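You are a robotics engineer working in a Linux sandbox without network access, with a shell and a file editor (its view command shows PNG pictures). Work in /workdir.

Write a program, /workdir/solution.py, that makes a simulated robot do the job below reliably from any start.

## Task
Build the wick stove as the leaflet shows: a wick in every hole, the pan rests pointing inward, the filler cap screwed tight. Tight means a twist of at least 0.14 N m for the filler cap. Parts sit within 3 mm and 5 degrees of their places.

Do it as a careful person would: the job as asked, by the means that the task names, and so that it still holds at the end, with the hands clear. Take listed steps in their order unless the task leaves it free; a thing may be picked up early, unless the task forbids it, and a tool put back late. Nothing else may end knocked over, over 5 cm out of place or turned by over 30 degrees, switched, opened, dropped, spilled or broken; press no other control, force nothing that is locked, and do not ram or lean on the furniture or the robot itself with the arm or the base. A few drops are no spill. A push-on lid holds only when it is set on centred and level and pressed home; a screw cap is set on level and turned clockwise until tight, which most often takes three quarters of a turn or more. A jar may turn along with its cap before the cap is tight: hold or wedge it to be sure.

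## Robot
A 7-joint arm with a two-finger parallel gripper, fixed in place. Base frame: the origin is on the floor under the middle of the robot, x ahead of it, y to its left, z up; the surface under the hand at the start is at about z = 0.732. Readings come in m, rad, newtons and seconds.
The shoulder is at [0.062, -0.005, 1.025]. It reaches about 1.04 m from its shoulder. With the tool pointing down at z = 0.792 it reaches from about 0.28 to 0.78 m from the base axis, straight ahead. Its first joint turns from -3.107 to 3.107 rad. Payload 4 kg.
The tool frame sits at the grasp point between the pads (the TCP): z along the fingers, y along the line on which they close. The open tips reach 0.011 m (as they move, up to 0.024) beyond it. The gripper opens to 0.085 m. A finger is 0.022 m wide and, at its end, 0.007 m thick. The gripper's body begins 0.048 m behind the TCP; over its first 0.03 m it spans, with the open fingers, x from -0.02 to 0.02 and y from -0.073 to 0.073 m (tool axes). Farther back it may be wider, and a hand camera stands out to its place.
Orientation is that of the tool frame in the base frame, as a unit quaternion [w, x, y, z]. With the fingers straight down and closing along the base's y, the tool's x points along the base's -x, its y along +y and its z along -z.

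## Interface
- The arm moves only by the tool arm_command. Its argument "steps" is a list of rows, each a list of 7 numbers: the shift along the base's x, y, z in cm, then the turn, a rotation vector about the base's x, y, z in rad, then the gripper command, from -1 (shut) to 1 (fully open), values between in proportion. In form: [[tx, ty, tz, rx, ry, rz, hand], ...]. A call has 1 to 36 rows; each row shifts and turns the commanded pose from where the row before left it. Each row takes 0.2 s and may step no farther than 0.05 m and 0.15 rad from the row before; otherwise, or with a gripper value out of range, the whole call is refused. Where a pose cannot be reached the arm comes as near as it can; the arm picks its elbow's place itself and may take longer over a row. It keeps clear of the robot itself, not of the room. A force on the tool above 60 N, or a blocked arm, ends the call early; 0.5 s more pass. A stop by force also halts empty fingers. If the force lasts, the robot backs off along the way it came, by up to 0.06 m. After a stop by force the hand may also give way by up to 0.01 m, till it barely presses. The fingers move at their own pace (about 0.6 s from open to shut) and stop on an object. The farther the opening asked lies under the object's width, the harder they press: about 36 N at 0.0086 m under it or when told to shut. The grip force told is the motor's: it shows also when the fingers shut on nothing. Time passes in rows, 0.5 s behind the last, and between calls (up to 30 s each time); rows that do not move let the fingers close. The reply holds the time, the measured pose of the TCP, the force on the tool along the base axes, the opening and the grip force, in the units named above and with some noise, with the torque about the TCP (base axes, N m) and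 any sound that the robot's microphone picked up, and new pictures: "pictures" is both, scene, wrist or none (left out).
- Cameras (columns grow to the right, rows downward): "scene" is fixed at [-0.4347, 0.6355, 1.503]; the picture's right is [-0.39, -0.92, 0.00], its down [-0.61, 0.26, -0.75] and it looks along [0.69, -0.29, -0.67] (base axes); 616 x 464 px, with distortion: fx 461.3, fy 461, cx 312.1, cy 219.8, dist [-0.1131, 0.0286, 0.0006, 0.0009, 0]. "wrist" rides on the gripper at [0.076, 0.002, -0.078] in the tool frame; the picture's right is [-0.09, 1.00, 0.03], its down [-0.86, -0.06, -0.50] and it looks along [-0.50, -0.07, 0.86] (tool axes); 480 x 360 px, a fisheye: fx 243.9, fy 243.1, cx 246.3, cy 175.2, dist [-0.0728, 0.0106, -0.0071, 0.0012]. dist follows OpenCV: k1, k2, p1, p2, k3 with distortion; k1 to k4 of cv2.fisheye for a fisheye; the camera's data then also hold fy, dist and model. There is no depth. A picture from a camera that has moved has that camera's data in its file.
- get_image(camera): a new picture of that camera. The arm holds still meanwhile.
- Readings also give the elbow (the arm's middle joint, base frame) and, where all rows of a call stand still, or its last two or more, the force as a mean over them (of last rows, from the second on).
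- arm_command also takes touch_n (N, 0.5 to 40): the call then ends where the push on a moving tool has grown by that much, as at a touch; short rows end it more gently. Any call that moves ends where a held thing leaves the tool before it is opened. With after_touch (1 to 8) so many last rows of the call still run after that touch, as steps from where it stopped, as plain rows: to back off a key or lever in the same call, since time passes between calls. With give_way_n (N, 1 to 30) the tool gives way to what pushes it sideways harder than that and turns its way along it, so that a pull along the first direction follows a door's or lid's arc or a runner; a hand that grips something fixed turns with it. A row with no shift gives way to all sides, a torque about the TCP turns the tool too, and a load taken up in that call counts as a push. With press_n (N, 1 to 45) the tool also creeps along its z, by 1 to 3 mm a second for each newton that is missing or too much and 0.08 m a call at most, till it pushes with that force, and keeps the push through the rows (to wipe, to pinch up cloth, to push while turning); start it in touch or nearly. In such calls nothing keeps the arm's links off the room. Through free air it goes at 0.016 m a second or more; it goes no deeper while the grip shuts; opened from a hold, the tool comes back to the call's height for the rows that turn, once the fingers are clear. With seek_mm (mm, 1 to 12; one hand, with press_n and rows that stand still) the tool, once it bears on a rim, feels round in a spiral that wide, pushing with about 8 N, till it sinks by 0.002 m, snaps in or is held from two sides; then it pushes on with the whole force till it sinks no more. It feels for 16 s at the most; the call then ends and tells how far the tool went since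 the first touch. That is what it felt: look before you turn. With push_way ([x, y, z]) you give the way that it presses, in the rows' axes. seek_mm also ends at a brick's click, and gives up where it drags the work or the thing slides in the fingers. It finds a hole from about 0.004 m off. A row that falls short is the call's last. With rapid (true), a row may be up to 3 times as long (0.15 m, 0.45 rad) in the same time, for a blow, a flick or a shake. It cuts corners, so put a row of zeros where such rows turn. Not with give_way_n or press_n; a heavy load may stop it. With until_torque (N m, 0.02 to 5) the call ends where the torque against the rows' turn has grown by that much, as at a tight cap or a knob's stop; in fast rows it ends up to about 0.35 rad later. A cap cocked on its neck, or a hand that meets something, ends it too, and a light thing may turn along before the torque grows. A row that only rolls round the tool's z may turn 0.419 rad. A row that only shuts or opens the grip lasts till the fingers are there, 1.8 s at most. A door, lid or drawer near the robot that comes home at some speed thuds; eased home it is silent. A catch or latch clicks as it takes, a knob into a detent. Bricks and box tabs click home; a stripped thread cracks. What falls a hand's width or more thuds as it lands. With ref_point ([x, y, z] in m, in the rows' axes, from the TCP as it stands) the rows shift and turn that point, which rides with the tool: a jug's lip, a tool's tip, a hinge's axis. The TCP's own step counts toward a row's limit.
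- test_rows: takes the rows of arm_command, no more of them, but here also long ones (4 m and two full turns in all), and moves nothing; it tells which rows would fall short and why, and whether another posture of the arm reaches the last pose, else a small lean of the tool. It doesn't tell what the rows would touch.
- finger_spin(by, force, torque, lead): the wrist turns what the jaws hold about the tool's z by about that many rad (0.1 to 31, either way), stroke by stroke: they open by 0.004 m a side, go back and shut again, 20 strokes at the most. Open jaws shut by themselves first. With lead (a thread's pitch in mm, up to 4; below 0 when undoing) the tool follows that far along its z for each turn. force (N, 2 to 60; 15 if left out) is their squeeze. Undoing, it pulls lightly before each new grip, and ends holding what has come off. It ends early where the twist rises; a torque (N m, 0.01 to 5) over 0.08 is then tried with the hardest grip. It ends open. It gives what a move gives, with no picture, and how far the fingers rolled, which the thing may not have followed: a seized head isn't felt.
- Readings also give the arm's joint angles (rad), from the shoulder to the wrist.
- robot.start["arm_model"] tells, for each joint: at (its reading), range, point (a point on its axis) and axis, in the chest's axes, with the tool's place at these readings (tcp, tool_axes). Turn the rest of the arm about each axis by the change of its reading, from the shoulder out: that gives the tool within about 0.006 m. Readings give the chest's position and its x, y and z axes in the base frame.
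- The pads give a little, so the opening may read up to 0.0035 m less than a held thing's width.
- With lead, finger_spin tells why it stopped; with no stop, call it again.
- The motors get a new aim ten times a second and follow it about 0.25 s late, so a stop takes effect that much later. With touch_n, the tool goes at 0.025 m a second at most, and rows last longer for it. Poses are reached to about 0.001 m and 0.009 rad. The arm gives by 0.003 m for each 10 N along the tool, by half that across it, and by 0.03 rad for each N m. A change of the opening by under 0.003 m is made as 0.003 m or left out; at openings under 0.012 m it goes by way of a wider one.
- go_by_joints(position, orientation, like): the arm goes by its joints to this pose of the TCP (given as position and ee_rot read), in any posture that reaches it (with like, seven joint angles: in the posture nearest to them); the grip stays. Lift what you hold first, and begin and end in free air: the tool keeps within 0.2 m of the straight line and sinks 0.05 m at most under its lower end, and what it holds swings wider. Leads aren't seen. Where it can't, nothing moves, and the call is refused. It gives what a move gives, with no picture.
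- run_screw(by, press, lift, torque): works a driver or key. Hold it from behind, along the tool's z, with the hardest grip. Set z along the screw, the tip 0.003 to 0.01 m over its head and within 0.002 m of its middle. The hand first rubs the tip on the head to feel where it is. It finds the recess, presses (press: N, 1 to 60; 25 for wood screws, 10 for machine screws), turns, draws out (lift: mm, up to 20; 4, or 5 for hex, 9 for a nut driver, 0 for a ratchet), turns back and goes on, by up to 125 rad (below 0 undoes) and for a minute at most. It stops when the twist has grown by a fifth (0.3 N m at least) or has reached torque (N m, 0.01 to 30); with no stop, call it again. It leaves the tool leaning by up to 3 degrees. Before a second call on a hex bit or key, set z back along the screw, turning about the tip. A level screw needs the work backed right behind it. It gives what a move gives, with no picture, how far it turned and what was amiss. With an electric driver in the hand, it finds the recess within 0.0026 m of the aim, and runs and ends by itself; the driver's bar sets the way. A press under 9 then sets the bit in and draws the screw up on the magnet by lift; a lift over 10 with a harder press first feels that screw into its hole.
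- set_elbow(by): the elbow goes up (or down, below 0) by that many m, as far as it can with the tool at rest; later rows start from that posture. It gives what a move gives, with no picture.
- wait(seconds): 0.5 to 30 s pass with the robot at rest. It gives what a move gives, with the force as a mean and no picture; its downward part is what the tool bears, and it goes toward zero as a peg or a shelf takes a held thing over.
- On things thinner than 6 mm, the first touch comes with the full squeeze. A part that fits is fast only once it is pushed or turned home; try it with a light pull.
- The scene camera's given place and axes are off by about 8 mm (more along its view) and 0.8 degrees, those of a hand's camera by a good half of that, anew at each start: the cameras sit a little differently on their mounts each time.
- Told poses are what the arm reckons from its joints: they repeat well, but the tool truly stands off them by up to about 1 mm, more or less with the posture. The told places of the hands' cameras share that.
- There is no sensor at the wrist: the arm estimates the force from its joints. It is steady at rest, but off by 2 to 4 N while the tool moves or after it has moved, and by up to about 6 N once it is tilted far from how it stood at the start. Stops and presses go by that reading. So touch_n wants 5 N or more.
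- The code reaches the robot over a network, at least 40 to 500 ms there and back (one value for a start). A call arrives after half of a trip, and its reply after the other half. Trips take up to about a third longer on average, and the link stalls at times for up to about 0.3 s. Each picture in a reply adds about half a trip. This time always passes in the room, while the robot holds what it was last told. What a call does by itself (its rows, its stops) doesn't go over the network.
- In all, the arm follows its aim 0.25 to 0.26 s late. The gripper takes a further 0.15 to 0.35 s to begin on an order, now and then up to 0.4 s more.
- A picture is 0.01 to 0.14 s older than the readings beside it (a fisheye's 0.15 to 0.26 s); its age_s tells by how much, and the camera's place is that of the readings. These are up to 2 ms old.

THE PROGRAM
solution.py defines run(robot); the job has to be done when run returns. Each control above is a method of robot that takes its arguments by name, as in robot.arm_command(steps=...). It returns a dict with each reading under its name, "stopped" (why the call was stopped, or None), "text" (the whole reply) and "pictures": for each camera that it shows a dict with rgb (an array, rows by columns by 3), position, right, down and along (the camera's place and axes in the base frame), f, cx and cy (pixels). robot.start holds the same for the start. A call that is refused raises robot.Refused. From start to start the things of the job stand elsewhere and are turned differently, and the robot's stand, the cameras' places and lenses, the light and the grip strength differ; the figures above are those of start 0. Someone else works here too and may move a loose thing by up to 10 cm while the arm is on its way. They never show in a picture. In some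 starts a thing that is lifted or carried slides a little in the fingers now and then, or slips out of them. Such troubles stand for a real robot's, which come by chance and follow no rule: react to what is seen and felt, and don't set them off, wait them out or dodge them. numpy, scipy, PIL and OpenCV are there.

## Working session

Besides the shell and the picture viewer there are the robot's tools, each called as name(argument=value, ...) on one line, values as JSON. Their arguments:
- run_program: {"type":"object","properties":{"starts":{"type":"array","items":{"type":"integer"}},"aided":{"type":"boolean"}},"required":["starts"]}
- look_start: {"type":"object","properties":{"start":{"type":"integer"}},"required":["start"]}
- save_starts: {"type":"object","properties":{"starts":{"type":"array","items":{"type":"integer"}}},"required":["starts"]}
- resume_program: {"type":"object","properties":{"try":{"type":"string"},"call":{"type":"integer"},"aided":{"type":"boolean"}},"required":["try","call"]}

Start 0 reads:
time_s: 0.0
position: [0.478, 0.2583, 1.0371]
ee_rot: [0.0, 0.0, 1.0, 0.0]
ft_force: [0.0, 0.0, 0.0]
torque: [0.0, 0.0, 0.0]
finger_gap: 0.0853
grip_force: 0.0
joint angles: [0.326, 0.478, -0.374, 1.299, 0.171, 1.396, 2.45]
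elbow: [0.2432, 0.0559, 1.3999]
chest position: [-0.0, -0.0001, 1.0246]
chest axes: [[1.0, -0.0003, 0.0], [0.0003, 1.0, 0.0], [0.0, 0.0, 1.0]]
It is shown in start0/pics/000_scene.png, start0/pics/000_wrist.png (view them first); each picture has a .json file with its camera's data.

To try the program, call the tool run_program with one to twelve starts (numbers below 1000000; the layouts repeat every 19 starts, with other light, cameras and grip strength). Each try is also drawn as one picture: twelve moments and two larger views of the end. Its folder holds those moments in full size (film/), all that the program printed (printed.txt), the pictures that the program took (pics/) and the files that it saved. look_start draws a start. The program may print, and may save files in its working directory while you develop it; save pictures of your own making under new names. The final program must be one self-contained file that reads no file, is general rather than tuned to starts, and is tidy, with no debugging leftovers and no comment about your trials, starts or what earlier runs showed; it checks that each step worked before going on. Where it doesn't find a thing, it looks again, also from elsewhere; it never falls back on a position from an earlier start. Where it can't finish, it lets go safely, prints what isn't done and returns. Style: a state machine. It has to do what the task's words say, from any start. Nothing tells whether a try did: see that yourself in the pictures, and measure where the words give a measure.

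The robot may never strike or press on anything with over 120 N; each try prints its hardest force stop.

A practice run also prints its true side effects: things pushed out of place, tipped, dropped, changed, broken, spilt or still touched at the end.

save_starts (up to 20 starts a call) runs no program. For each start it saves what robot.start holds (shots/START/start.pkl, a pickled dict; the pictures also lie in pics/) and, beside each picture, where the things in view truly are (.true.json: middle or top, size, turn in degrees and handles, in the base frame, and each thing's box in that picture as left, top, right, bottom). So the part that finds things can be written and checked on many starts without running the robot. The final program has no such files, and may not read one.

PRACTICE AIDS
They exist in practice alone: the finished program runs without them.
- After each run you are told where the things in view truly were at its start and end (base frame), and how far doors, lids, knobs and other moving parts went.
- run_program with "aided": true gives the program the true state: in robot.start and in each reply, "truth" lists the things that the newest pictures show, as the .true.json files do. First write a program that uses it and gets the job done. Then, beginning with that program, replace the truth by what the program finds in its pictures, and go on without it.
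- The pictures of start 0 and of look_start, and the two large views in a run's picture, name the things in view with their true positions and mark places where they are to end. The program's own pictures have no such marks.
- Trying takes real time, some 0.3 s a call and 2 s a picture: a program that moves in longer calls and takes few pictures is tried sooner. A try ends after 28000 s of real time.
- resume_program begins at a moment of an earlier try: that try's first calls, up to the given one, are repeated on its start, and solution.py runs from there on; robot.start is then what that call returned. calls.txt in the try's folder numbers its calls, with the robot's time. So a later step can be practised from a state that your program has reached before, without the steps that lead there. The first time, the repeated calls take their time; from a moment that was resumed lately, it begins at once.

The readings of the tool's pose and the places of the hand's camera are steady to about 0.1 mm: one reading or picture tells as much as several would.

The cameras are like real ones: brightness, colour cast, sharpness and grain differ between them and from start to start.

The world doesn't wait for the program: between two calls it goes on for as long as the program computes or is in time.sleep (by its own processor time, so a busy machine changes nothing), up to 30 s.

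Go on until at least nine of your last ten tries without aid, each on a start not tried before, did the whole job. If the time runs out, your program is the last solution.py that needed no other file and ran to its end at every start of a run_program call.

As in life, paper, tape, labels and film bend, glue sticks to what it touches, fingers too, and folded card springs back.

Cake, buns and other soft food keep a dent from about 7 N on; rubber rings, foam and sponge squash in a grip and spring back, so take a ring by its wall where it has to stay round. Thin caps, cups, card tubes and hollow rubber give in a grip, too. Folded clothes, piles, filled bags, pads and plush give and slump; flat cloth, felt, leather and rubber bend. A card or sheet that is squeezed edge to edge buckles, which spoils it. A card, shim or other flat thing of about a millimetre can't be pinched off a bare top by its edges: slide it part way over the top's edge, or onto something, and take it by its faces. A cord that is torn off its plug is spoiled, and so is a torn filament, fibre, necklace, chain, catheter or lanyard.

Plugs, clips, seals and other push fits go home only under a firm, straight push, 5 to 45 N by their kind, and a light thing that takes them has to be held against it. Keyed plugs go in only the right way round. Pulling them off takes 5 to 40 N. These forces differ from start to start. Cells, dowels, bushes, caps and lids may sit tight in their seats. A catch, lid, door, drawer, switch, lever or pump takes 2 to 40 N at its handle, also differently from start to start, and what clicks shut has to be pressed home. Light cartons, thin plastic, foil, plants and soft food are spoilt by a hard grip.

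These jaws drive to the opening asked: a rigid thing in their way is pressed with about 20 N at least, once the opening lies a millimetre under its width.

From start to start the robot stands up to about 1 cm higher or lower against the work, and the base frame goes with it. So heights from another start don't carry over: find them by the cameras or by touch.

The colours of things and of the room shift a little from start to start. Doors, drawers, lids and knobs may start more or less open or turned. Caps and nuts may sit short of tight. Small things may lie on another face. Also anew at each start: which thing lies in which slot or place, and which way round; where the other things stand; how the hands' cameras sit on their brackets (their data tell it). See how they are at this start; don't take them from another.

```bash
cd /workdir; ls -laR . | head -50; cat start0/pics/*.json; nproc; free -g; python3 -c "import cv2, scipy, numpy; print(cv2.__version__, scipy.__version__, numpy.__version__)"; pip list 2>/dev/null
```

```text
.:
total 16
drwxr-xr-x  4 agent agent 4096 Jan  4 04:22 .
drwxr-xr-x 22 root  root  4096 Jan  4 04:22 ..
drwxr-xr-x  2 agent agent 4096 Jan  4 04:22 pics
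drwxr-xr-x  3 agent agent 4096 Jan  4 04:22 start0

./pics:
total 8
drwxr-xr-x 2 agent agent 4096 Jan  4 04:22 .
drwxr-xr-x 4 agent agent 4096 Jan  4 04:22 ..

./start0:
total 12
drwxr-xr-x 3 agent agent 4096 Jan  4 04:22 .
drwxr-xr-x 4 agent agent 4096 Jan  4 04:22 ..
drwxr-xr-x 2 agent agent 4096 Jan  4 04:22 pics

./start0/pics:
total 720
drwxr-xr-x 2 agent agent   4096 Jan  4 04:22 .
drwxr-xr-x 3 agent agent   4096 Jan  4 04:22 ..
-rw-r--r-- 1 agent agent    275 Jan  1  1970 000_scene.json
-rw-r--r-- 1 agent agent 455069 Jan  1  1970 000_scene.png
-rw-r--r-- 1 agent agent    275 Jan  1  1970 000_wrist.json
-rw-r--r-- 1 agent agent 260380 Jan  1  1970 000_wrist.png
{"position": [-0.4347, 0.6355, 1.503], "right": [-0.3906, -0.9206, 0.0], "down": [-0.613, 0.2601, -0.746], "along": [0.6868, -0.2914, -0.6659], "f": 461.3, "cx": 312.1, "cy": 219.8, "fy": 461.0, "dist": [-0.1131, 0.0286, 0.0006, 0.0009, 0], "model": "radial", "age_s": 0.029}{"position": [0.4008, 0.2601, 1.1163], "right": [0.0855, 0.996, -0.0266], "down": [0.8621, -0.0607, 0.5031], "along": [0.4995, -0.066, -0.8638], "f": 243.9, "cx": 246.3, "cy": 175.2, "fy": 243.1, "dist": [-0.0728, 0.0106, -0.0071, 0.0012], "model": "fisheye", "age_s": 0.214}2
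               total        used        free      shared  buff/cache   available
Mem:               3           0           3           0           0           3
Swap:              0           0           0
4.12.0 1.16.1 2.3.5
```

View /workdir/start0/pics/000_scene.png

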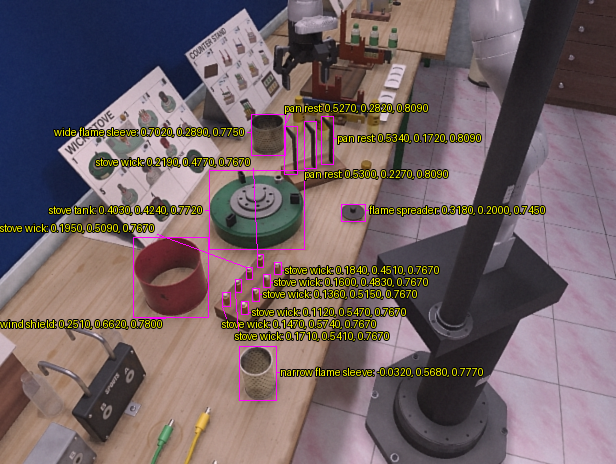

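View /workdir/start0/pics/000_wrist.png

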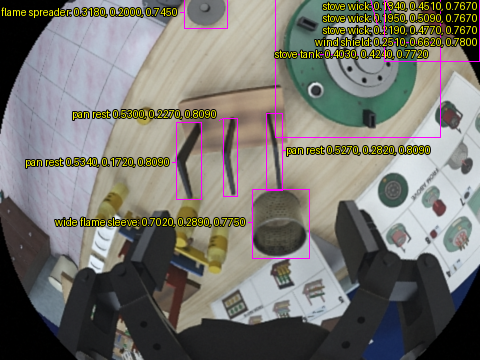

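save_starts(starts=[0,1,2,3,4,5,6,7,8,9,10,11,12,13,14,15,16,17,18])

```text
shots/0: start.pkl, pics/000_scene.true.json, pics/000_wrist.true.json
shots/1: start.pkl, pics/000_scene.true.json, pics/000_wrist.true.json
shots/2: start.pkl, pics/000_scene.true.json, pics/000_wrist.true.json
shots/3: start.pkl, pics/000_scene.true.json, pics/000_wrist.true.json
shots/4: start.pkl, pics/000_scene.true.json, pics/000_wrist.true.json
shots/5: start.pkl, pics/000_scene.true.json, pics/000_wrist.true.json
shots/6: start.pkl, pics/000_scene.true.json, pics/000_wrist.true.json
shots/7: start.pkl, pics/000_scene.true.json, pics/000_wrist.true.json
shots/8: start.pkl, pics/000_scene.true.json, pics/000_wrist.true.json
shots/9: start.pkl, pics/000_scene.true.json, pics/000_wrist.true.json
shots/10: start.pkl, pics/000_scene.true.json, pics/000_wrist.true.json
shots/11: start.pkl, pics/000_scene.true.json, pics/000_wrist.true.json
shots/12: start.pkl, pics/000_scene.true.json, pics/000_wrist.true.json
shots/13: start.pkl, pics/000_scene.true.json, pics/000_wrist.true.json
shots/14: start.pkl, pics/000_scene.true.json, pics/000_wrist.true.json
shots/15: start.pkl, pics/000_scene.true.json, pics/000_wrist.true.json
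shots/16: start.pkl, pics/000_scene.true.json, pics/000_wrist.true.json
shots/17: start.pkl, pics/000_scene.true.json, pics/000_wrist.true.json
shots/18: start.pkl, pics/000_scene.true.json, pics/000_wrist.true.json
```

```bash
cd /workdir; ls -R shots/0; cat shots/0/pics/000_scene.true.json; echo; python3 -c "
import pickle
d=pickle.load(open('shots/0/start.pkl','rb'))
for k,v in d.items():
    if k!='pictures': print(k,v)
print({k:{a:(b if a!='rgb' else b.shape) for a,b in v.items()} for k,v in d['pictures'].items()})
"
```

```text
shots/0:
pics
start.pkl

shots/0/pics:
000_scene.json
000_scene.png
000_scene.true.json
000_wrist.json
000_wrist.png
000_wrist.true.json
{"time_s": 0.0, "things": [{"name": "stove tank", "centre": [0.403, 0.424, 0.772], "size": [0.228, 0.228, 0.08], "yaw": 34.0, "tilt": 0, "foot_top_z": [0.732, 0.812], "box": [209, 170, 304, 249]}, {"name": "stove wick", "centre": [0.112, 0.547, 0.767], "size": [0.012, 0.012, 0.058], "yaw": 123.0, "tilt": 0, "foot_top_z": [0.738, 0.796], "box": [241, 301, 248, 314]}, {"name": "stove wick", "centre": [0.136, 0.515, 0.767], "size": [0.012, 0.012, 0.058], "yaw": -160.0, "tilt": 0, "foot_top_z": [0.738, 0.796], "box": [252, 288, 259, 301]}, {"name": "stove wick", "centre": [0.16, 0.483, 0.767], "size": [0.012, 0.012, 0.058], "yaw": -74.0, "tilt": 0, "foot_top_z": [0.738, 0.796], "box": [263, 274, 270, 287]}, {"name": "stove wick", "centre": [0.184, 0.451, 0.767], "size": [0.012, 0.012, 0.058], "yaw": 55.0, "tilt": 0, "foot_top_z": [0.738, 0.796], "box": [274, 262, 281, 274]}, {"name": "stove wick", "centre": [0.147, 0.574, 0.767], "size": [0.012, 0.012, 0.058], "yaw": 4.0, "tilt": 0, "foot_top_z": [0.738, 0.796], "box": [222, 292, 230, 306]}, {"name": "stove wick", "centre": [0.171, 0.541, 0.767], "size": [0.012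, 0.012, 0.058], "yaw": 49.0, "tilt": 0, "foot_top_z": [0.738, 0.796], "box": [235, 279, 241, 292]}, {"name": "stove wick", "centre": [0.195, 0.509, 0.767], "size": [0.012, 0.012, 0.058], "yaw": 85.0, "tilt": 0, "foot_top_z": [0.738, 0.796], "box": [246, 267, 252, 279]}, {"name": "stove wick", "centre": [0.219, 0.477, 0.767], "size": [0.012, 0.012, 0.058], "yaw": -166.0, "tilt": 0, "foot_top_z": [0.738, 0.796], "box": [257, 254, 263, 267]}, {"name": "wide flame sleeve", "centre": [0.702, 0.289, 0.775], "size": [0.097, 0.097, 0.085], "yaw": -83.0, "tilt": 0, "foot_top_z": [0.732, 0.817], "box": [251, 114, 285, 155]}, {"name": "narrow flame sleeve", "centre": [-0.032, 0.568, 0.777], "size": [0.056, 0.056, 0.09], "yaw": 83.0, "tilt": 0, "foot_top_z": [0.732, 0.822], "box": [239, 346, 276, 400]}, {"name": "wind shield", "centre": [0.251, 0.662, 0.78], "size": [0.135, 0.135, 0.095], "yaw": 131.0, "tilt": 0, "foot_top_z": [0.732, 0.827], "box": [133, 237, 208, 317]}, {"name": "flame spreader", "centre": [0.318, 0.2, 0.745], "size": [0.06, 0.06, 0.025], "yaw": -34.0, "tilt": 0, "foot_top_z": [0.732, 0.757], "box": [341, 204, 365, 221]}, {"name": "pan rest", "centre": [0.527, 0.282, 0.809], "size": [0.058, 0.005, 0.143], "yaw": -176.0, "tilt": 2, "foot_top_z": [0.737, 0.882], "box": [284, 126, 297, 174]}, {"name": "pan rest", "centre": [0.53, 0.227, 0.809], "size": [0.058, 0.005, 0.143], "yaw": -176.0, "tilt": 2, "foot_top_z": [0.737, 0.882], "box": [304, 121, 316, 168]}, {"name": "pan rest", "centre": [0.534, 0.172, 0.809], "size": [0.058, 0.005, 0.143], "yaw": -176.0, "tilt": 2, "foot_top_z": [0.737, 0.882], "box": [321, 116, 333, 164]}]}
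stopped None
text time_s: 0.0
position: [0.478, 0.2583, 1.0371]
ee_rot: [0.0, 0.0, 1.0, 0.0]
ft_force: [0.0, 0.0, 0.0]
torque: [0.0, 0.0, 0.0]
finger_gap: 0.0853
grip_force: 0.0
joint angles: [0.326, 0.478, -0.374, 1.299, 0.171, 1.396, 2.45]
elbow: [0.2432, 0.0559, 1.3999]
chest position: [-0.0, -0.0001, 1.0246]
chest axes: [[1.0, -0.0003, 0.0], [0.0003, 1.0, 0.0], [0.0, 0.0, 1.0]]
time_s 0.0
position [0.478, 0.2583, 1.0371]
ee_rot [0.0, 0.0, 1.0, 0.0]
ft_force [0.0, 0.0, 0.0]
torque [0.0, 0.0, 0.0]
finger_gap 0.0853
grip_force 0.0
joint angles [0.326, 0.478, -0.374, 1.299, 0.171, 1.396, 2.45]
elbow [0.2432, 0.0559, 1.3999]
chest position [-0.0, -0.0001, 1.0246]
chest axes [[1.0, -0.0003, 0.0], [0.0003, 1.0, 0.0], [0.0, 0.0, 1.0]]
arm_model {'at': [0.32585, 0.47735, -0.37402, 1.298, 0.17157, 1.39679, 2.45062], 'range': [[-3.05433, 3.05433], [-2.19911, 2.19911], [-3.05433, 3.05433], [0.03491, 2.53073], [-3.05433, 3.05433], [-2.04204, 2.04204], [-3.05433, 3.05433]], 'point': [[0.06, 0.0, -0.1284], [0.0617, -0.0051, 0.0], [0.1553, 0.0198, 0.1869], [0.2431, 0.0557, 0.3748], [0.3974, 0.1915, 0.3399], [0.4777, 0.2582, 0.3216], [0.4777, 0.2583, 0.1542]], 'axis': [[0.0, 0.0, 1.0], [-0.3201, 0.9474, 0.0], [-0.4353, -0.1471, -0.8882], [-0.6054, 0.778, 0.1679], [-0.759, -0.6278, 0.1726], [-0.6374, 0.7705, -0.0003], [-0.0007, -0.0001, 1.0]], 'slides': [False, False, False, False, False, False, False], 'tcp': [0.4778, 0.2583, 0.0121], 'tool_axes': [[-1.0, -0.0001, -0.0007], [-0.0001, 1.0, 0.0001], [0.0007, 0.0001, -1.0]]}
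{'scene': {'position': array([-0.4347,  0.6355,  1.503 ]), 'right': array([-0.3906, -0.9206,  0.    ]), 'down': array([-0.613 ,  0.2601, -0.746 ]), 'along': array([ 0.6868, -0.2914, -0.6659]), 'f': 461.3, 'cx': 312.1, 'cy': 219.8, 'fy': 461.0, 'dist': array([-0.1131,  0.0286,  0.0006,  0.0009,  0.    ]), 'model': 'radial', 'age_s': 0.029, 'rgb': (464, 616, 3)}, 'wrist': {'position': array([0.4008, 0.2601, 1.1163]), 'right': array([ 0.0855,  0.996 , -0.0266]), 'down': array([ 0.8621, -0.0607,  0.5031]), 'along': array([ 0.4995, -0.066 , -0.8638]), 'f': 243.9, 'cx': 246.3, 'cy': 175.2, 'fy': 243.1, 'dist': array([-0.0728,  0.0106, -0.0071,  0.0012]), 'model': 'fisheye', 'age_s': 0.214, 'rgb': (360, 480, 3)}}
```

```bash
cd /workdir; python3 -c "
import json,cv2,numpy as np
for s in range(19):
    t=json.load(open(f'shots/{s}/pics/000_scene.true.json'))['things']
    import pickle
    d=pickle.load(open(f'shots/{s}/start.pkl','rb'))
    print('---',s,d['position'],d['ee_rot'],d['pictures']['scene']['position'],d['pictures']['scene']['rgb'].shape,d['pictures']['wrist']['rgb'].shape)
    w=[x for x in t if x['name']=='stove wick']
    print('  wicks',len(w),np.mean([x['centre'] for x in w],0).round(3) if w else '', w[0]['size'] if w else '')
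    for x in t:
        if x['name']!='stove wick': print('  ',x['name'],x['centre'],x['size'],x['yaw'],x['tilt'],x['foot_top_z'], {k:v for k,v in x.items() if k not in ('name','centre','size','yaw','tilt','foot_top_z','box')})
ims=[cv2.resize(cv2.imread(f'shots/{s}/pics/000_scene.png'),(616,464)) for s in range(19)]
ims.append(ims[0]*0)
for k in range(0,20,6):
    a=(ims[k:k+6]+[ims[-1]]*6)[:6]
    cv2.imwrite(f'pics/m{k}.png',np.vstack([np.hstack(a[:3]),np.hstack(a[3:])]))
"
```

```text
--- 0 [0.478, 0.2583, 1.0371] [0.0, 0.0, 1.0, 0.0] [-0.4347  0.6355  1.503 ] (464, 616, 3) (360, 480, 3)
  wicks 8 [0.166 0.512 0.767] [0.012, 0.012, 0.058]
   stove tank [0.403, 0.424, 0.772] [0.228, 0.228, 0.08] 34.0 0 [0.732, 0.812] {}
   wide flame sleeve [0.702, 0.289, 0.775] [0.097, 0.097, 0.085] -83.0 0 [0.732, 0.817] {}
   narrow flame sleeve [-0.032, 0.568, 0.777] [0.056, 0.056, 0.09] 83.0 0 [0.732, 0.822] {}
   wind shield [0.251, 0.662, 0.78] [0.135, 0.135, 0.095] 131.0 0 [0.732, 0.827] {}
   flame spreader [0.318, 0.2, 0.745] [0.06, 0.06, 0.025] -34.0 0 [0.732, 0.757] {}
   pan rest [0.527, 0.282, 0.809] [0.058, 0.005, 0.143] -176.0 2 [0.737, 0.882] {}
   pan rest [0.53, 0.227, 0.809] [0.058, 0.005, 0.143] -176.0 2 [0.737, 0.882] {}
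   pan rest [0.534, 0.172, 0.809] [0.058, 0.005, 0.143] -176.0 2 [0.737, 0.882] {}
--- 1 [0.2318, 0.4013, 1.0542] [0.0, 0.0, 1.0, 0.0] [ 0.6603 -0.2834  1.4099] (464, 616, 3) (360, 480, 3)
  wicks 8 [0.126 0.582 0.772] [0.012, 0.012, 0.058]
   stove tank [0.477, 0.443, 0.777] [0.228, 0.228, 0.08] 36.0 0 [0.737, 0.817] {}
   wide flame sleeve [0.701, 0.371, 0.779] [0.097, 0.097, 0.085] -163.0 0 [0.737, 0.822] {}
   narrow flame sleeve [0.185, 0.718, 0.782] [0.056, 0.056, 0.09] -151.0 0 [0.737, 0.827] {}
   wind shield [0.365, 0.708, 0.784] [0.135, 0.135, 0.095] 70.0 0 [0.737, 0.832] {}
   flame spreader [0.235, 0.386, 0.749] [0.06, 0.06, 0.025] -122.0 0 [0.737, 0.762] {}
   pan rest [0.582, 0.267, 0.814] [0.058, 0.005, 0.143] -178.0 2 [0.741, 0.886] {}
   pan rest [0.583, 0.212, 0.814] [0.058, 0.005, 0.143] -178.0 2 [0.741, 0.886] {}
   pan rest [0.585, 0.157, 0.814] [0.058, 0.005, 0.143] -178.0 2 [0.741, 0.886] {}
--- 2 [0.1575, 0.4319, 1.013] [0.0, 0.0, 1.0, 0.0] [ 0.535  -0.3956  1.8247] (464, 616, 3) (360, 480, 3)
  wicks 8 [0.194 0.625 0.765] [0.012, 0.012, 0.058]
   stove tank [0.507, 0.511, 0.77] [0.228, 0.228, 0.08] -42.0 0 [0.73, 0.81] {}
   wide flame sleeve [0.313, 0.695, 0.773] [0.097, 0.097, 0.085] 153.0 0 [0.73, 0.815] {}
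   narrow flame sleeve [0.425, 0.725, 0.775] [0.056, 0.056, 0.09] 64.0 0 [0.73, 0.82] {}
   wind shield [0.708, 0.373, 0.778] [0.135, 0.135, 0.095] 34.0 0 [0.73, 0.825] {}
   flame spreader [0.373, 0.344, 0.743] [0.06, 0.06, 0.025] 54.0 0 [0.73, 0.755] {}
   pan rest [0.553, 0.26, 0.807] [0.058, 0.005, 0.143] -129.0 2 [0.735, 0.88] {}
   pan rest [0.596, 0.225, 0.807] [0.058, 0.005, 0.143] -129.0 2 [0.735, 0.88] {}
   pan rest [0.639, 0.19, 0.807] [0.058, 0.005, 0.143] -129.0 2 [0.735, 0.88] {}
--- 3 [0.4987, 0.0785, 1.047] [-0.001, -0.001, 1.0, 0.0] [-0.4253  0.6906  1.3733] (464, 616, 3) (360, 480, 3)
  wicks 8 [0.165 0.545 0.768] [0.012, 0.012, 0.058]
   stove tank [0.421, 0.529, 0.773] [0.228, 0.228, 0.08] -62.0 0 [0.733, 0.813] {}
   wide flame sleeve [0.607, 0.388, 0.776] [0.097, 0.097, 0.085] -89.0 0 [0.733, 0.818] {}
   narrow flame sleeve [0.344, 0.759, 0.778] [0.056, 0.056, 0.09] -13.0 0 [0.733, 0.823] {}
   wind shield [0.109, 0.731, 0.781] [0.135, 0.135, 0.095] -34.0 0 [0.733, 0.828] {}
   flame spreader [0.274, 0.668, 0.746] [0.06, 0.06, 0.025] -167.0 0 [0.733, 0.758] {}
   pan rest [0.518, 0.298, 0.81] [0.058, 0.005, 0.143] -148.0 2 [0.738, 0.882] {}
   pan rest [0.548, 0.251, 0.81] [0.058, 0.005, 0.143] -148.0 2 [0.738, 0.882] {}
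   pan rest [0.577, 0.204, 0.81] [0.058, 0.005, 0.143] -148.0 2 [0.738, 0.882] {}
--- 4 [0.4148, 0.1568, 1.0119] [0.0, 0.0, 1.0, 0.0] [ 0.6183 -0.002   1.5777] (464, 616, 3) (360, 480, 3)
  wicks 8 [0.189 0.6   0.763] [0.012, 0.012, 0.058]
   stove tank [0.477, 0.569, 0.768] [0.228, 0.228, 0.08] -52.0 0 [0.728, 0.808] {}
   wide flame sleeve [0.087, 0.743, 0.77] [0.097, 0.097, 0.085] 175.0 0 [0.728, 0.813] {}
   narrow flame sleeve [0.257, 0.782, 0.773] [0.056, 0.056, 0.09] 171.0 0 [0.728, 0.818] {}
   wind shield [0.614, 0.399, 0.775] [0.135, 0.135, 0.095] -66.0 0 [0.728, 0.823] {}
   flame spreader [0.299, 0.379, 0.74] [0.06, 0.06, 0.025] 52.0 0 [0.728, 0.753] {}
   pan rest [0.512, 0.317, 0.805] [0.058, 0.005, 0.143] -118.0 2 [0.732, 0.877] {}
   pan rest [0.561, 0.292, 0.805] [0.058, 0.005, 0.143] -118.0 2 [0.732, 0.877] {}
   pan rest [0.61, 0.266, 0.805] [0.058, 0.005, 0.143] -118.0 2 [0.732, 0.877] {}
--- 5 [0.0445, 0.4623, 1.0041] [0.0, 0.001, 1.0, 0.0] [ 0.3907 -0.5623  1.64  ] (464, 616, 3) (360, 480, 3)
  wicks 8 [0.08  0.564 0.764] [0.012, 0.012, 0.058]
   stove tank [0.35, 0.485, 0.769] [0.228, 0.228, 0.08] -28.0 0 [0.729, 0.809] {}
   wide flame sleeve [0.211, 0.636, 0.771] [0.097, 0.097, 0.085] 38.0 0 [0.729, 0.814] {}
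   narrow flame sleeve [0.157, 0.815, 0.774] [0.056, 0.056, 0.09] 153.0 0 [0.729, 0.819] {}
   wind shield [0.564, 0.391, 0.776] [0.135, 0.135, 0.095] -123.0 0 [0.729, 0.824] {}
   flame spreader [0.273, 0.324, 0.741] [0.06, 0.06, 0.025] 7.0 0 [0.729, 0.754] {}
   pan rest [0.427, 0.266, 0.806] [0.058, 0.005, 0.143] -100.0 2 [0.733, 0.878] {}
   pan rest [0.481, 0.257, 0.806] [0.058, 0.005, 0.143] -100.0 2 [0.733, 0.878] {}
   pan rest [0.536, 0.247, 0.806] [0.058, 0.005, 0.143] -100.0 2 [0.733, 0.878] {}
--- 6 [0.4502, 0.3042, 1.0632] [0.0, 0.0, 1.0, 0.0] [-0.4653  0.4899  1.3865] (464, 616, 3) (360, 480, 3)
  wicks 8 [0.058 0.589 0.765] [0.012, 0.012, 0.058]
   stove tank [0.376, 0.546, 0.77] [0.228, 0.228, 0.08] -42.0 0 [0.73, 0.81] {}
   wide flame sleeve [0.291, 0.777, 0.773] [0.097, 0.097, 0.085] 17.0 0 [0.73, 0.815] {}
   narrow flame sleeve [0.056, 0.775, 0.775] [0.056, 0.056, 0.09] 27.0 0 [0.73, 0.82] {}
   wind shield [0.483, 0.238, 0.778] [0.135, 0.135, 0.095] -174.0 0 [0.73, 0.825] {}
   flame spreader [0.212, 0.62, 0.743] [0.06, 0.06, 0.025] 26.0 0 [0.73, 0.755] {}
   pan rest [0.642, 0.416, 0.807] [0.058, 0.005, 0.143] -180.0 2 [0.735, 0.88] {}
   pan rest [0.642, 0.361, 0.807] [0.058, 0.005, 0.143] -180.0 2 [0.735, 0.88] {}
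   pan rest [0.642, 0.306, 0.807] [0.058, 0.005, 0.143] -180.0 2 [0.735, 0.88] {}
--- 7 [-0.0934, 0.4288, 1.0128] [0.0, 0.0, 1.0, 0.0] [ 0.5994 -0.4816  1.7693] (464, 616, 3) (360, 480, 3)
  wicks 8 [0.113 0.523 0.759] [0.012, 0.012, 0.058]
   stove tank [0.369, 0.427, 0.764] [0.228, 0.228, 0.08] -43.0 0 [0.724, 0.804] {}
   wide flame sleeve [0.262, 0.695, 0.767] [0.097, 0.097, 0.085] 97.0 0 [0.724, 0.809] {}
   narrow flame sleeve [0.029, 0.662, 0.769] [0.056, 0.056, 0.09] 117.0 0 [0.724, 0.814] {}
   wind shield [0.444, 0.156, 0.772] [0.135, 0.135, 0.095] -72.0 0 [0.724, 0.819] {}
   flame spreader [0.263, 0.307, 0.737] [0.06, 0.06, 0.025] -162.0 0 [0.724, 0.749] {}
   pan rest [0.684, 0.261, 0.801] [0.058, 0.005, 0.143] 107.0 2 [0.729, 0.874] {}
   pan rest [0.632, 0.245, 0.801] [0.058, 0.005, 0.143] 107.0 2 [0.729, 0.874] {}
   pan rest [0.579, 0.23, 0.801] [0.058, 0.005, 0.143] 107.0 2 [0.729, 0.874] {}
--- 8 [0.3242, 0.3264, 1.0589] [0.0, 0.0, 1.0, 0.0] [-0.3684  0.4643  1.452 ] (464, 616, 3) (360, 480, 3)
  wicks 8 [0.195 0.542 0.765] [0.012, 0.012, 0.058]
   stove tank [0.482, 0.46, 0.77] [0.228, 0.228, 0.08] -27.0 0 [0.73, 0.81] {}
   wide flame sleeve [0.353, 0.646, 0.772] [0.097, 0.097, 0.085] 107.0 0 [0.73, 0.815] {}
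   narrow flame sleeve [0.259, 0.726, 0.775] [0.056, 0.056, 0.09] -157.0 0 [0.73, 0.82] {}
   wind shield [0.756, 0.325, 0.777] [0.135, 0.135, 0.095] 31.0 0 [0.73, 0.825] {}
   flame spreader [0.388, 0.306, 0.742] [0.06, 0.06, 0.025] 17.0 0 [0.73, 0.755] {}
   pan rest [0.546, 0.206, 0.807] [0.058, 0.005, 0.143] -119.0 2 [0.734, 0.879] {}
   pan rest [0.594, 0.179, 0.807] [0.058, 0.005, 0.143] -119.0 2 [0.734, 0.879] {}
   pan rest [0.642, 0.152, 0.807] [0.058, 0.005, 0.143] -119.0 2 [0.734, 0.879] {}
--- 9 [0.0207, 0.3762, 1.0965] [-0.001, 0.0, 1.0, 0.001] [ 0.4353 -0.1731  1.5302] (464, 616, 3) (360, 480, 3)
  wicks 8 [0.158 0.546 0.771] [0.012, 0.012, 0.058]
   stove tank [0.435, 0.497, 0.776] [0.228, 0.228, 0.08] -31.0 0 [0.736, 0.816] {}
   wide flame sleeve [0.297, 0.679, 0.778] [0.097, 0.097, 0.085] 59.0 0 [0.736, 0.821] {}
   narrow flame sleeve [0.192, 0.815, 0.781] [0.056, 0.056, 0.09] 0.0 0 [0.736, 0.826] {}
   wind shield [0.459, 0.188, 0.783] [0.135, 0.135, 0.095] 71.0 0 [0.736, 0.831] {}
   flame spreader [0.213, 0.4, 0.748] [0.06, 0.06, 0.025] 115.0 0 [0.736, 0.761] {}
   pan rest [0.559, 0.254, 0.813] [0.058, 0.005, 0.143] -58.0 2 [0.74, 0.885] {}
   pan rest [0.606, 0.283, 0.813] [0.058, 0.005, 0.143] -58.0 2 [0.74, 0.885] {}
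   pan rest [0.653, 0.312, 0.813] [0.058, 0.005, 0.143] -58.0 2 [0.74, 0.885] {}
--- 10 [0.3311, 0.3194, 1.0291] [0.0, 0.0, 1.0, 0.0] [ 0.5186 -0.1755  1.6139] (464, 616, 3) (360, 480, 3)
  wicks 8 [0.068 0.459 0.767] [0.012, 0.012, 0.058]
   stove tank [0.391, 0.393, 0.772] [0.228, 0.228, 0.08] -31.0 0 [0.732, 0.812] {}
   wide flame sleeve [0.474, 0.118, 0.774] [0.097, 0.097, 0.085] 146.0 0 [0.732, 0.817] {}
   narrow flame sleeve [0.138, 0.629, 0.777] [0.056, 0.056, 0.09] -62.0 0 [0.732, 0.822] {}
   wind shield [0.22, 0.544, 0.779] [0.135, 0.135, 0.095] -15.0 0 [0.732, 0.827] {}
   flame spreader [0.199, 0.332, 0.744] [0.06, 0.06, 0.025] 159.0 0 [0.732, 0.757] {}
   pan rest [0.67, 0.234, 0.809] [0.058, 0.005, 0.143] 117.0 2 [0.736, 0.881] {}
   pan rest [0.621, 0.21, 0.809] [0.058, 0.005, 0.143] 117.0 2 [0.736, 0.881] {}
   pan rest [0.572, 0.185, 0.809] [0.058, 0.005, 0.143] 117.0 2 [0.736, 0.881] {}
--- 11 [0.4322, 0.1567, 1.0844] [0.0, 0.0, 1.0, 0.0] [-0.6229  0.5948  1.6602] (464, 616, 3) (360, 480, 3)
  wicks 8 [0.141 0.566 0.768] [0.012, 0.012, 0.058]
   stove tank [0.442, 0.394, 0.773] [0.228, 0.228, 0.08] 119.0 0 [0.733, 0.813] {}
   wide flame sleeve [0.625, 0.212, 0.775] [0.097, 0.097, 0.085] -46.0 0 [0.733, 0.818] {}
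   narrow flame sleeve [0.248, 0.682, 0.778] [0.056, 0.056, 0.09] 121.0 0 [0.733, 0.823] {}
   wind shield [0.342, 0.594, 0.78] [0.135, 0.135, 0.095] -75.0 0 [0.733, 0.828] {}
   flame spreader [0.218, 0.338, 0.745] [0.06, 0.06, 0.025] -136.0 0 [0.733, 0.758] {}
   pan rest [0.416, 0.183, 0.81] [0.058, 0.005, 0.143] -135.0 2 [0.737, 0.882] {}
   pan rest [0.455, 0.144, 0.81] [0.058, 0.005, 0.143] -135.0 2 [0.737, 0.882] {}
   pan rest [0.494, 0.104, 0.81] [0.058, 0.005, 0.143] -135.0 2 [0.737, 0.882] {}
--- 12 [0.255, 0.3911, 1.0644] [0.001, -0.003, 1.0, 0.0] [ 0.5503 -0.3617  1.4956] (464, 616, 3) (360, 480, 3)
  wicks 8 [0.264 0.478 0.761] [0.012, 0.012, 0.058]
   stove tank [0.446, 0.323, 0.766] [0.228, 0.228, 0.08] -46.0 0 [0.726, 0.806] {}
   wide flame sleeve [0.359, 0.571, 0.769] [0.097, 0.097, 0.085] -64.0 0 [0.726, 0.811] {}
   narrow flame sleeve [0.13, 0.436, 0.771] [0.056, 0.056, 0.09] -172.0 0 [0.726, 0.816] {}
   wind shield [0.638, 0.124, 0.774] [0.135, 0.135, 0.095] -1.0 0 [0.726, 0.821] {}
   flame spreader [0.265, 0.317, 0.739] [0.06, 0.06, 0.025] 140.0 0 [0.726, 0.751] {}
   pan rest [0.523, 0.016, 0.803] [0.058, 0.005, 0.143] -124.0 2 [0.731, 0.876] {}
   pan rest [0.569, -0.015, 0.803] [0.058, 0.005, 0.143] -124.0 2 [0.731, 0.876] {}
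   pan rest [0.614, -0.046, 0.803] [0.058, 0.005, 0.143] -124.0 2 [0.731, 0.876] {}
--- 13 [0.17, 0.4147, 1.0181] [0.0, 0.0, 1.0, 0.0] [ 0.4182 -0.1002  1.6018] (464, 616, 3) (360, 480, 3)
  wicks 8 [0.104 0.503 0.766] [0.012, 0.012, 0.058]
   stove tank [0.356, 0.429, 0.771] [0.228, 0.228, 0.08] -28.0 0 [0.731, 0.811] {}
   wide flame sleeve [0.322, 0.666, 0.774] [0.097, 0.097, 0.085] -148.0 0 [0.731, 0.816] {}
   narrow flame sleeve [0.113, 0.693, 0.776] [0.056, 0.056, 0.09] -173.0 0 [0.731, 0.821] {}
   wind shield [0.415, 0.181, 0.779] [0.135, 0.135, 0.095] -99.0 0 [0.731, 0.826] {}
   flame spreader [0.195, 0.554, 0.744] [0.06, 0.06, 0.025] 27.0 0 [0.731, 0.756] {}
   pan rest [0.608, 0.211, 0.808] [0.058, 0.005, 0.143] 40.0 2 [0.736, 0.88] {}
   pan rest [0.572, 0.253, 0.808] [0.058, 0.005, 0.143] 40.0 2 [0.736, 0.88] {}
   pan rest [0.537, 0.295, 0.808] [0.058, 0.005, 0.143] 40.0 2 [0.736, 0.88] {}
--- 14 [0.2559, 0.3818, 1.0347] [0.0, 0.0, 1.0, 0.0] [-0.4802  0.5466  1.3497] (464, 616, 3) (360, 480, 3)
  wicks 8 [-0.     0.534  0.763] [0.012, 0.012, 0.058]
   stove tank [0.317, 0.481, 0.768] [0.228, 0.228, 0.08] -57.0 0 [0.728, 0.808] {}
   wide flame sleeve [0.105, 0.624, 0.77] [0.097, 0.097, 0.085] 118.0 0 [0.728, 0.813] {}
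   narrow flame sleeve [0.2, 0.774, 0.773] [0.056, 0.056, 0.09] -162.0 0 [0.728, 0.818] {}
   wind shield [0.377, 0.214, 0.775] [0.135, 0.135, 0.095] -138.0 0 [0.728, 0.823] {}
   flame spreader [0.135, 0.395, 0.74] [0.06, 0.06, 0.025] -61.0 0 [0.728, 0.753] {}
   pan rest [0.595, 0.273, 0.805] [0.058, 0.005, 0.143] 21.0 2 [0.732, 0.877] {}
   pan rest [0.575, 0.324, 0.805] [0.058, 0.005, 0.143] 21.0 2 [0.732, 0.877] {}
   pan rest [0.555, 0.375, 0.805] [0.058, 0.005, 0.143] 21.0 2 [0.732, 0.877] {}
--- 15 [0.3659, 0.2792, 1.0895] [0.001, 0.001, 1.0, 0.001] [-0.4739  0.2435  1.4995] (464, 616, 3) (360, 480, 3)
  wicks 8 [0.079 0.485 0.771] [0.012, 0.012, 0.058]
   stove tank [0.363, 0.471, 0.776] [0.228, 0.228, 0.08] -48.0 0 [0.736, 0.816] {}
   wide flame sleeve [0.643, 0.332, 0.779] [0.097, 0.097, 0.085] -69.0 0 [0.736, 0.821] {}
   narrow flame sleeve [0.041, 0.73, 0.781] [0.056, 0.056, 0.09] -81.0 0 [0.736, 0.826] {}
   wind shield [0.491, 0.181, 0.784] [0.135, 0.135, 0.095] 125.0 0 [0.736, 0.831] {}
   flame spreader [-0.01, 0.633, 0.749] [0.06, 0.06, 0.025] 13.0 0 [0.736, 0.761] {}
   pan rest [0.332, 0.745, 0.813] [0.058, 0.005, 0.143] 175.0 2 [0.741, 0.886] {}
   pan rest [0.327, 0.69, 0.813] [0.058, 0.005, 0.143] 175.0 2 [0.741, 0.886] {}
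   pan rest [0.322, 0.635, 0.813] [0.058, 0.005, 0.143] 175.0 2 [0.741, 0.886] {}
--- 16 [0.2312, 0.3973, 1.0372] [0.0, 0.0, 1.0, 0.0] [ 0.5181 -0.3306  1.5628] (464, 616, 3) (360, 480, 3)
  wicks 8 [0.198 0.467 0.766] [0.012, 0.012, 0.058]
   stove tank [0.5, 0.35, 0.771] [0.228, 0.228, 0.08] -37.0 0 [0.731, 0.811] {}
   wide flame sleeve [0.732, 0.186, 0.774] [0.097, 0.097, 0.085] 16.0 0 [0.731, 0.816] {}
   narrow flame sleeve [0.267, 0.615, 0.776] [0.056, 0.056, 0.09] -39.0 0 [0.731, 0.821] {}
   wind shield [0.38, 0.593, 0.779] [0.135, 0.135, 0.095] -147.0 0 [0.731, 0.826] {}
   flame spreader [0.318, 0.315, 0.744] [0.06, 0.06, 0.025] -53.0 0 [0.731, 0.756] {}
   pan rest [0.481, 0.116, 0.808] [0.058, 0.005, 0.143] -94.0 2 [0.736, 0.88] {}
   pan rest [0.536, 0.112, 0.808] [0.058, 0.005, 0.143] -94.0 2 [0.736, 0.88] {}
   pan rest [0.591, 0.108, 0.808] [0.058, 0.005, 0.143] -94.0 2 [0.736, 0.88] {}
--- 17 [0.0857, 0.4521, 1.0125] [0.0, 0.001, 1.0, 0.0] [ 0.5981 -0.1706  1.5847] (464, 616, 3) (360, 480, 3)
  wicks 8 [0.212 0.586 0.761] [0.012, 0.012, 0.058]
   stove tank [0.47, 0.5, 0.766] [0.228, 0.228, 0.08] -44.0 0 [0.726, 0.806] {}
   wide flame sleeve [0.418, 0.702, 0.768] [0.097, 0.097, 0.085] 146.0 0 [0.726, 0.811] {}
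   narrow flame sleeve [0.285, 0.814, 0.771] [0.056, 0.056, 0.09] 47.0 0 [0.726, 0.816] {}
   wind shield [0.751, 0.343, 0.773] [0.135, 0.135, 0.095] 139.0 0 [0.726, 0.821] {}
   flame spreader [0.318, 0.435, 0.738] [0.06, 0.06, 0.025] -46.0 0 [0.726, 0.751] {}
   pan rest [0.566, 0.258, 0.803] [0.058, 0.005, 0.143] -116.0 2 [0.73, 0.875] {}
   pan rest [0.615, 0.233, 0.803] [0.058, 0.005, 0.143] -116.0 2 [0.73, 0.875] {}
   pan rest [0.664, 0.209, 0.803] [0.058, 0.005, 0.143] -116.0 2 [0.73, 0.875] {}
--- 18 [0.1019, 0.3618, 1.0803] [-0.001, 0.0, 1.0, 0.0] [-0.4581  0.5202  1.3884] (464, 616, 3) (360, 480, 3)
  wicks 8 [0.192 0.5   0.758] [0.012, 0.012, 0.058]
   stove tank [0.421, 0.434, 0.763] [0.228, 0.228, 0.08] -155.0 0 [0.723, 0.803] {}
   wide flame sleeve [0.255, 0.748, 0.766] [0.097, 0.097, 0.085] 14.0 0 [0.723, 0.808] {}
   narrow flame sleeve [0.356, 0.622, 0.768] [0.056, 0.056, 0.09] -41.0 0 [0.723, 0.813] {}
   wind shield [0.607, 0.212, 0.771] [0.135, 0.135, 0.095] -155.0 0 [0.723, 0.818] {}
   flame spreader [0.2, 0.323, 0.736] [0.06, 0.06, 0.025] 24.0 0 [0.723, 0.748] {}
   pan rest [0.38, 0.182, 0.8] [0.058, 0.005, 0.143] -128.0 2 [0.728, 0.873] {}
   pan rest [0.423, 0.148, 0.8] [0.058, 0.005, 0.143] -127.0 2 [0.728, 0.873] {}
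   pan rest [0.467, 0.114, 0.8] [0.058, 0.005, 0.143] -128.0 2 [0.728, 0.873] {}
```

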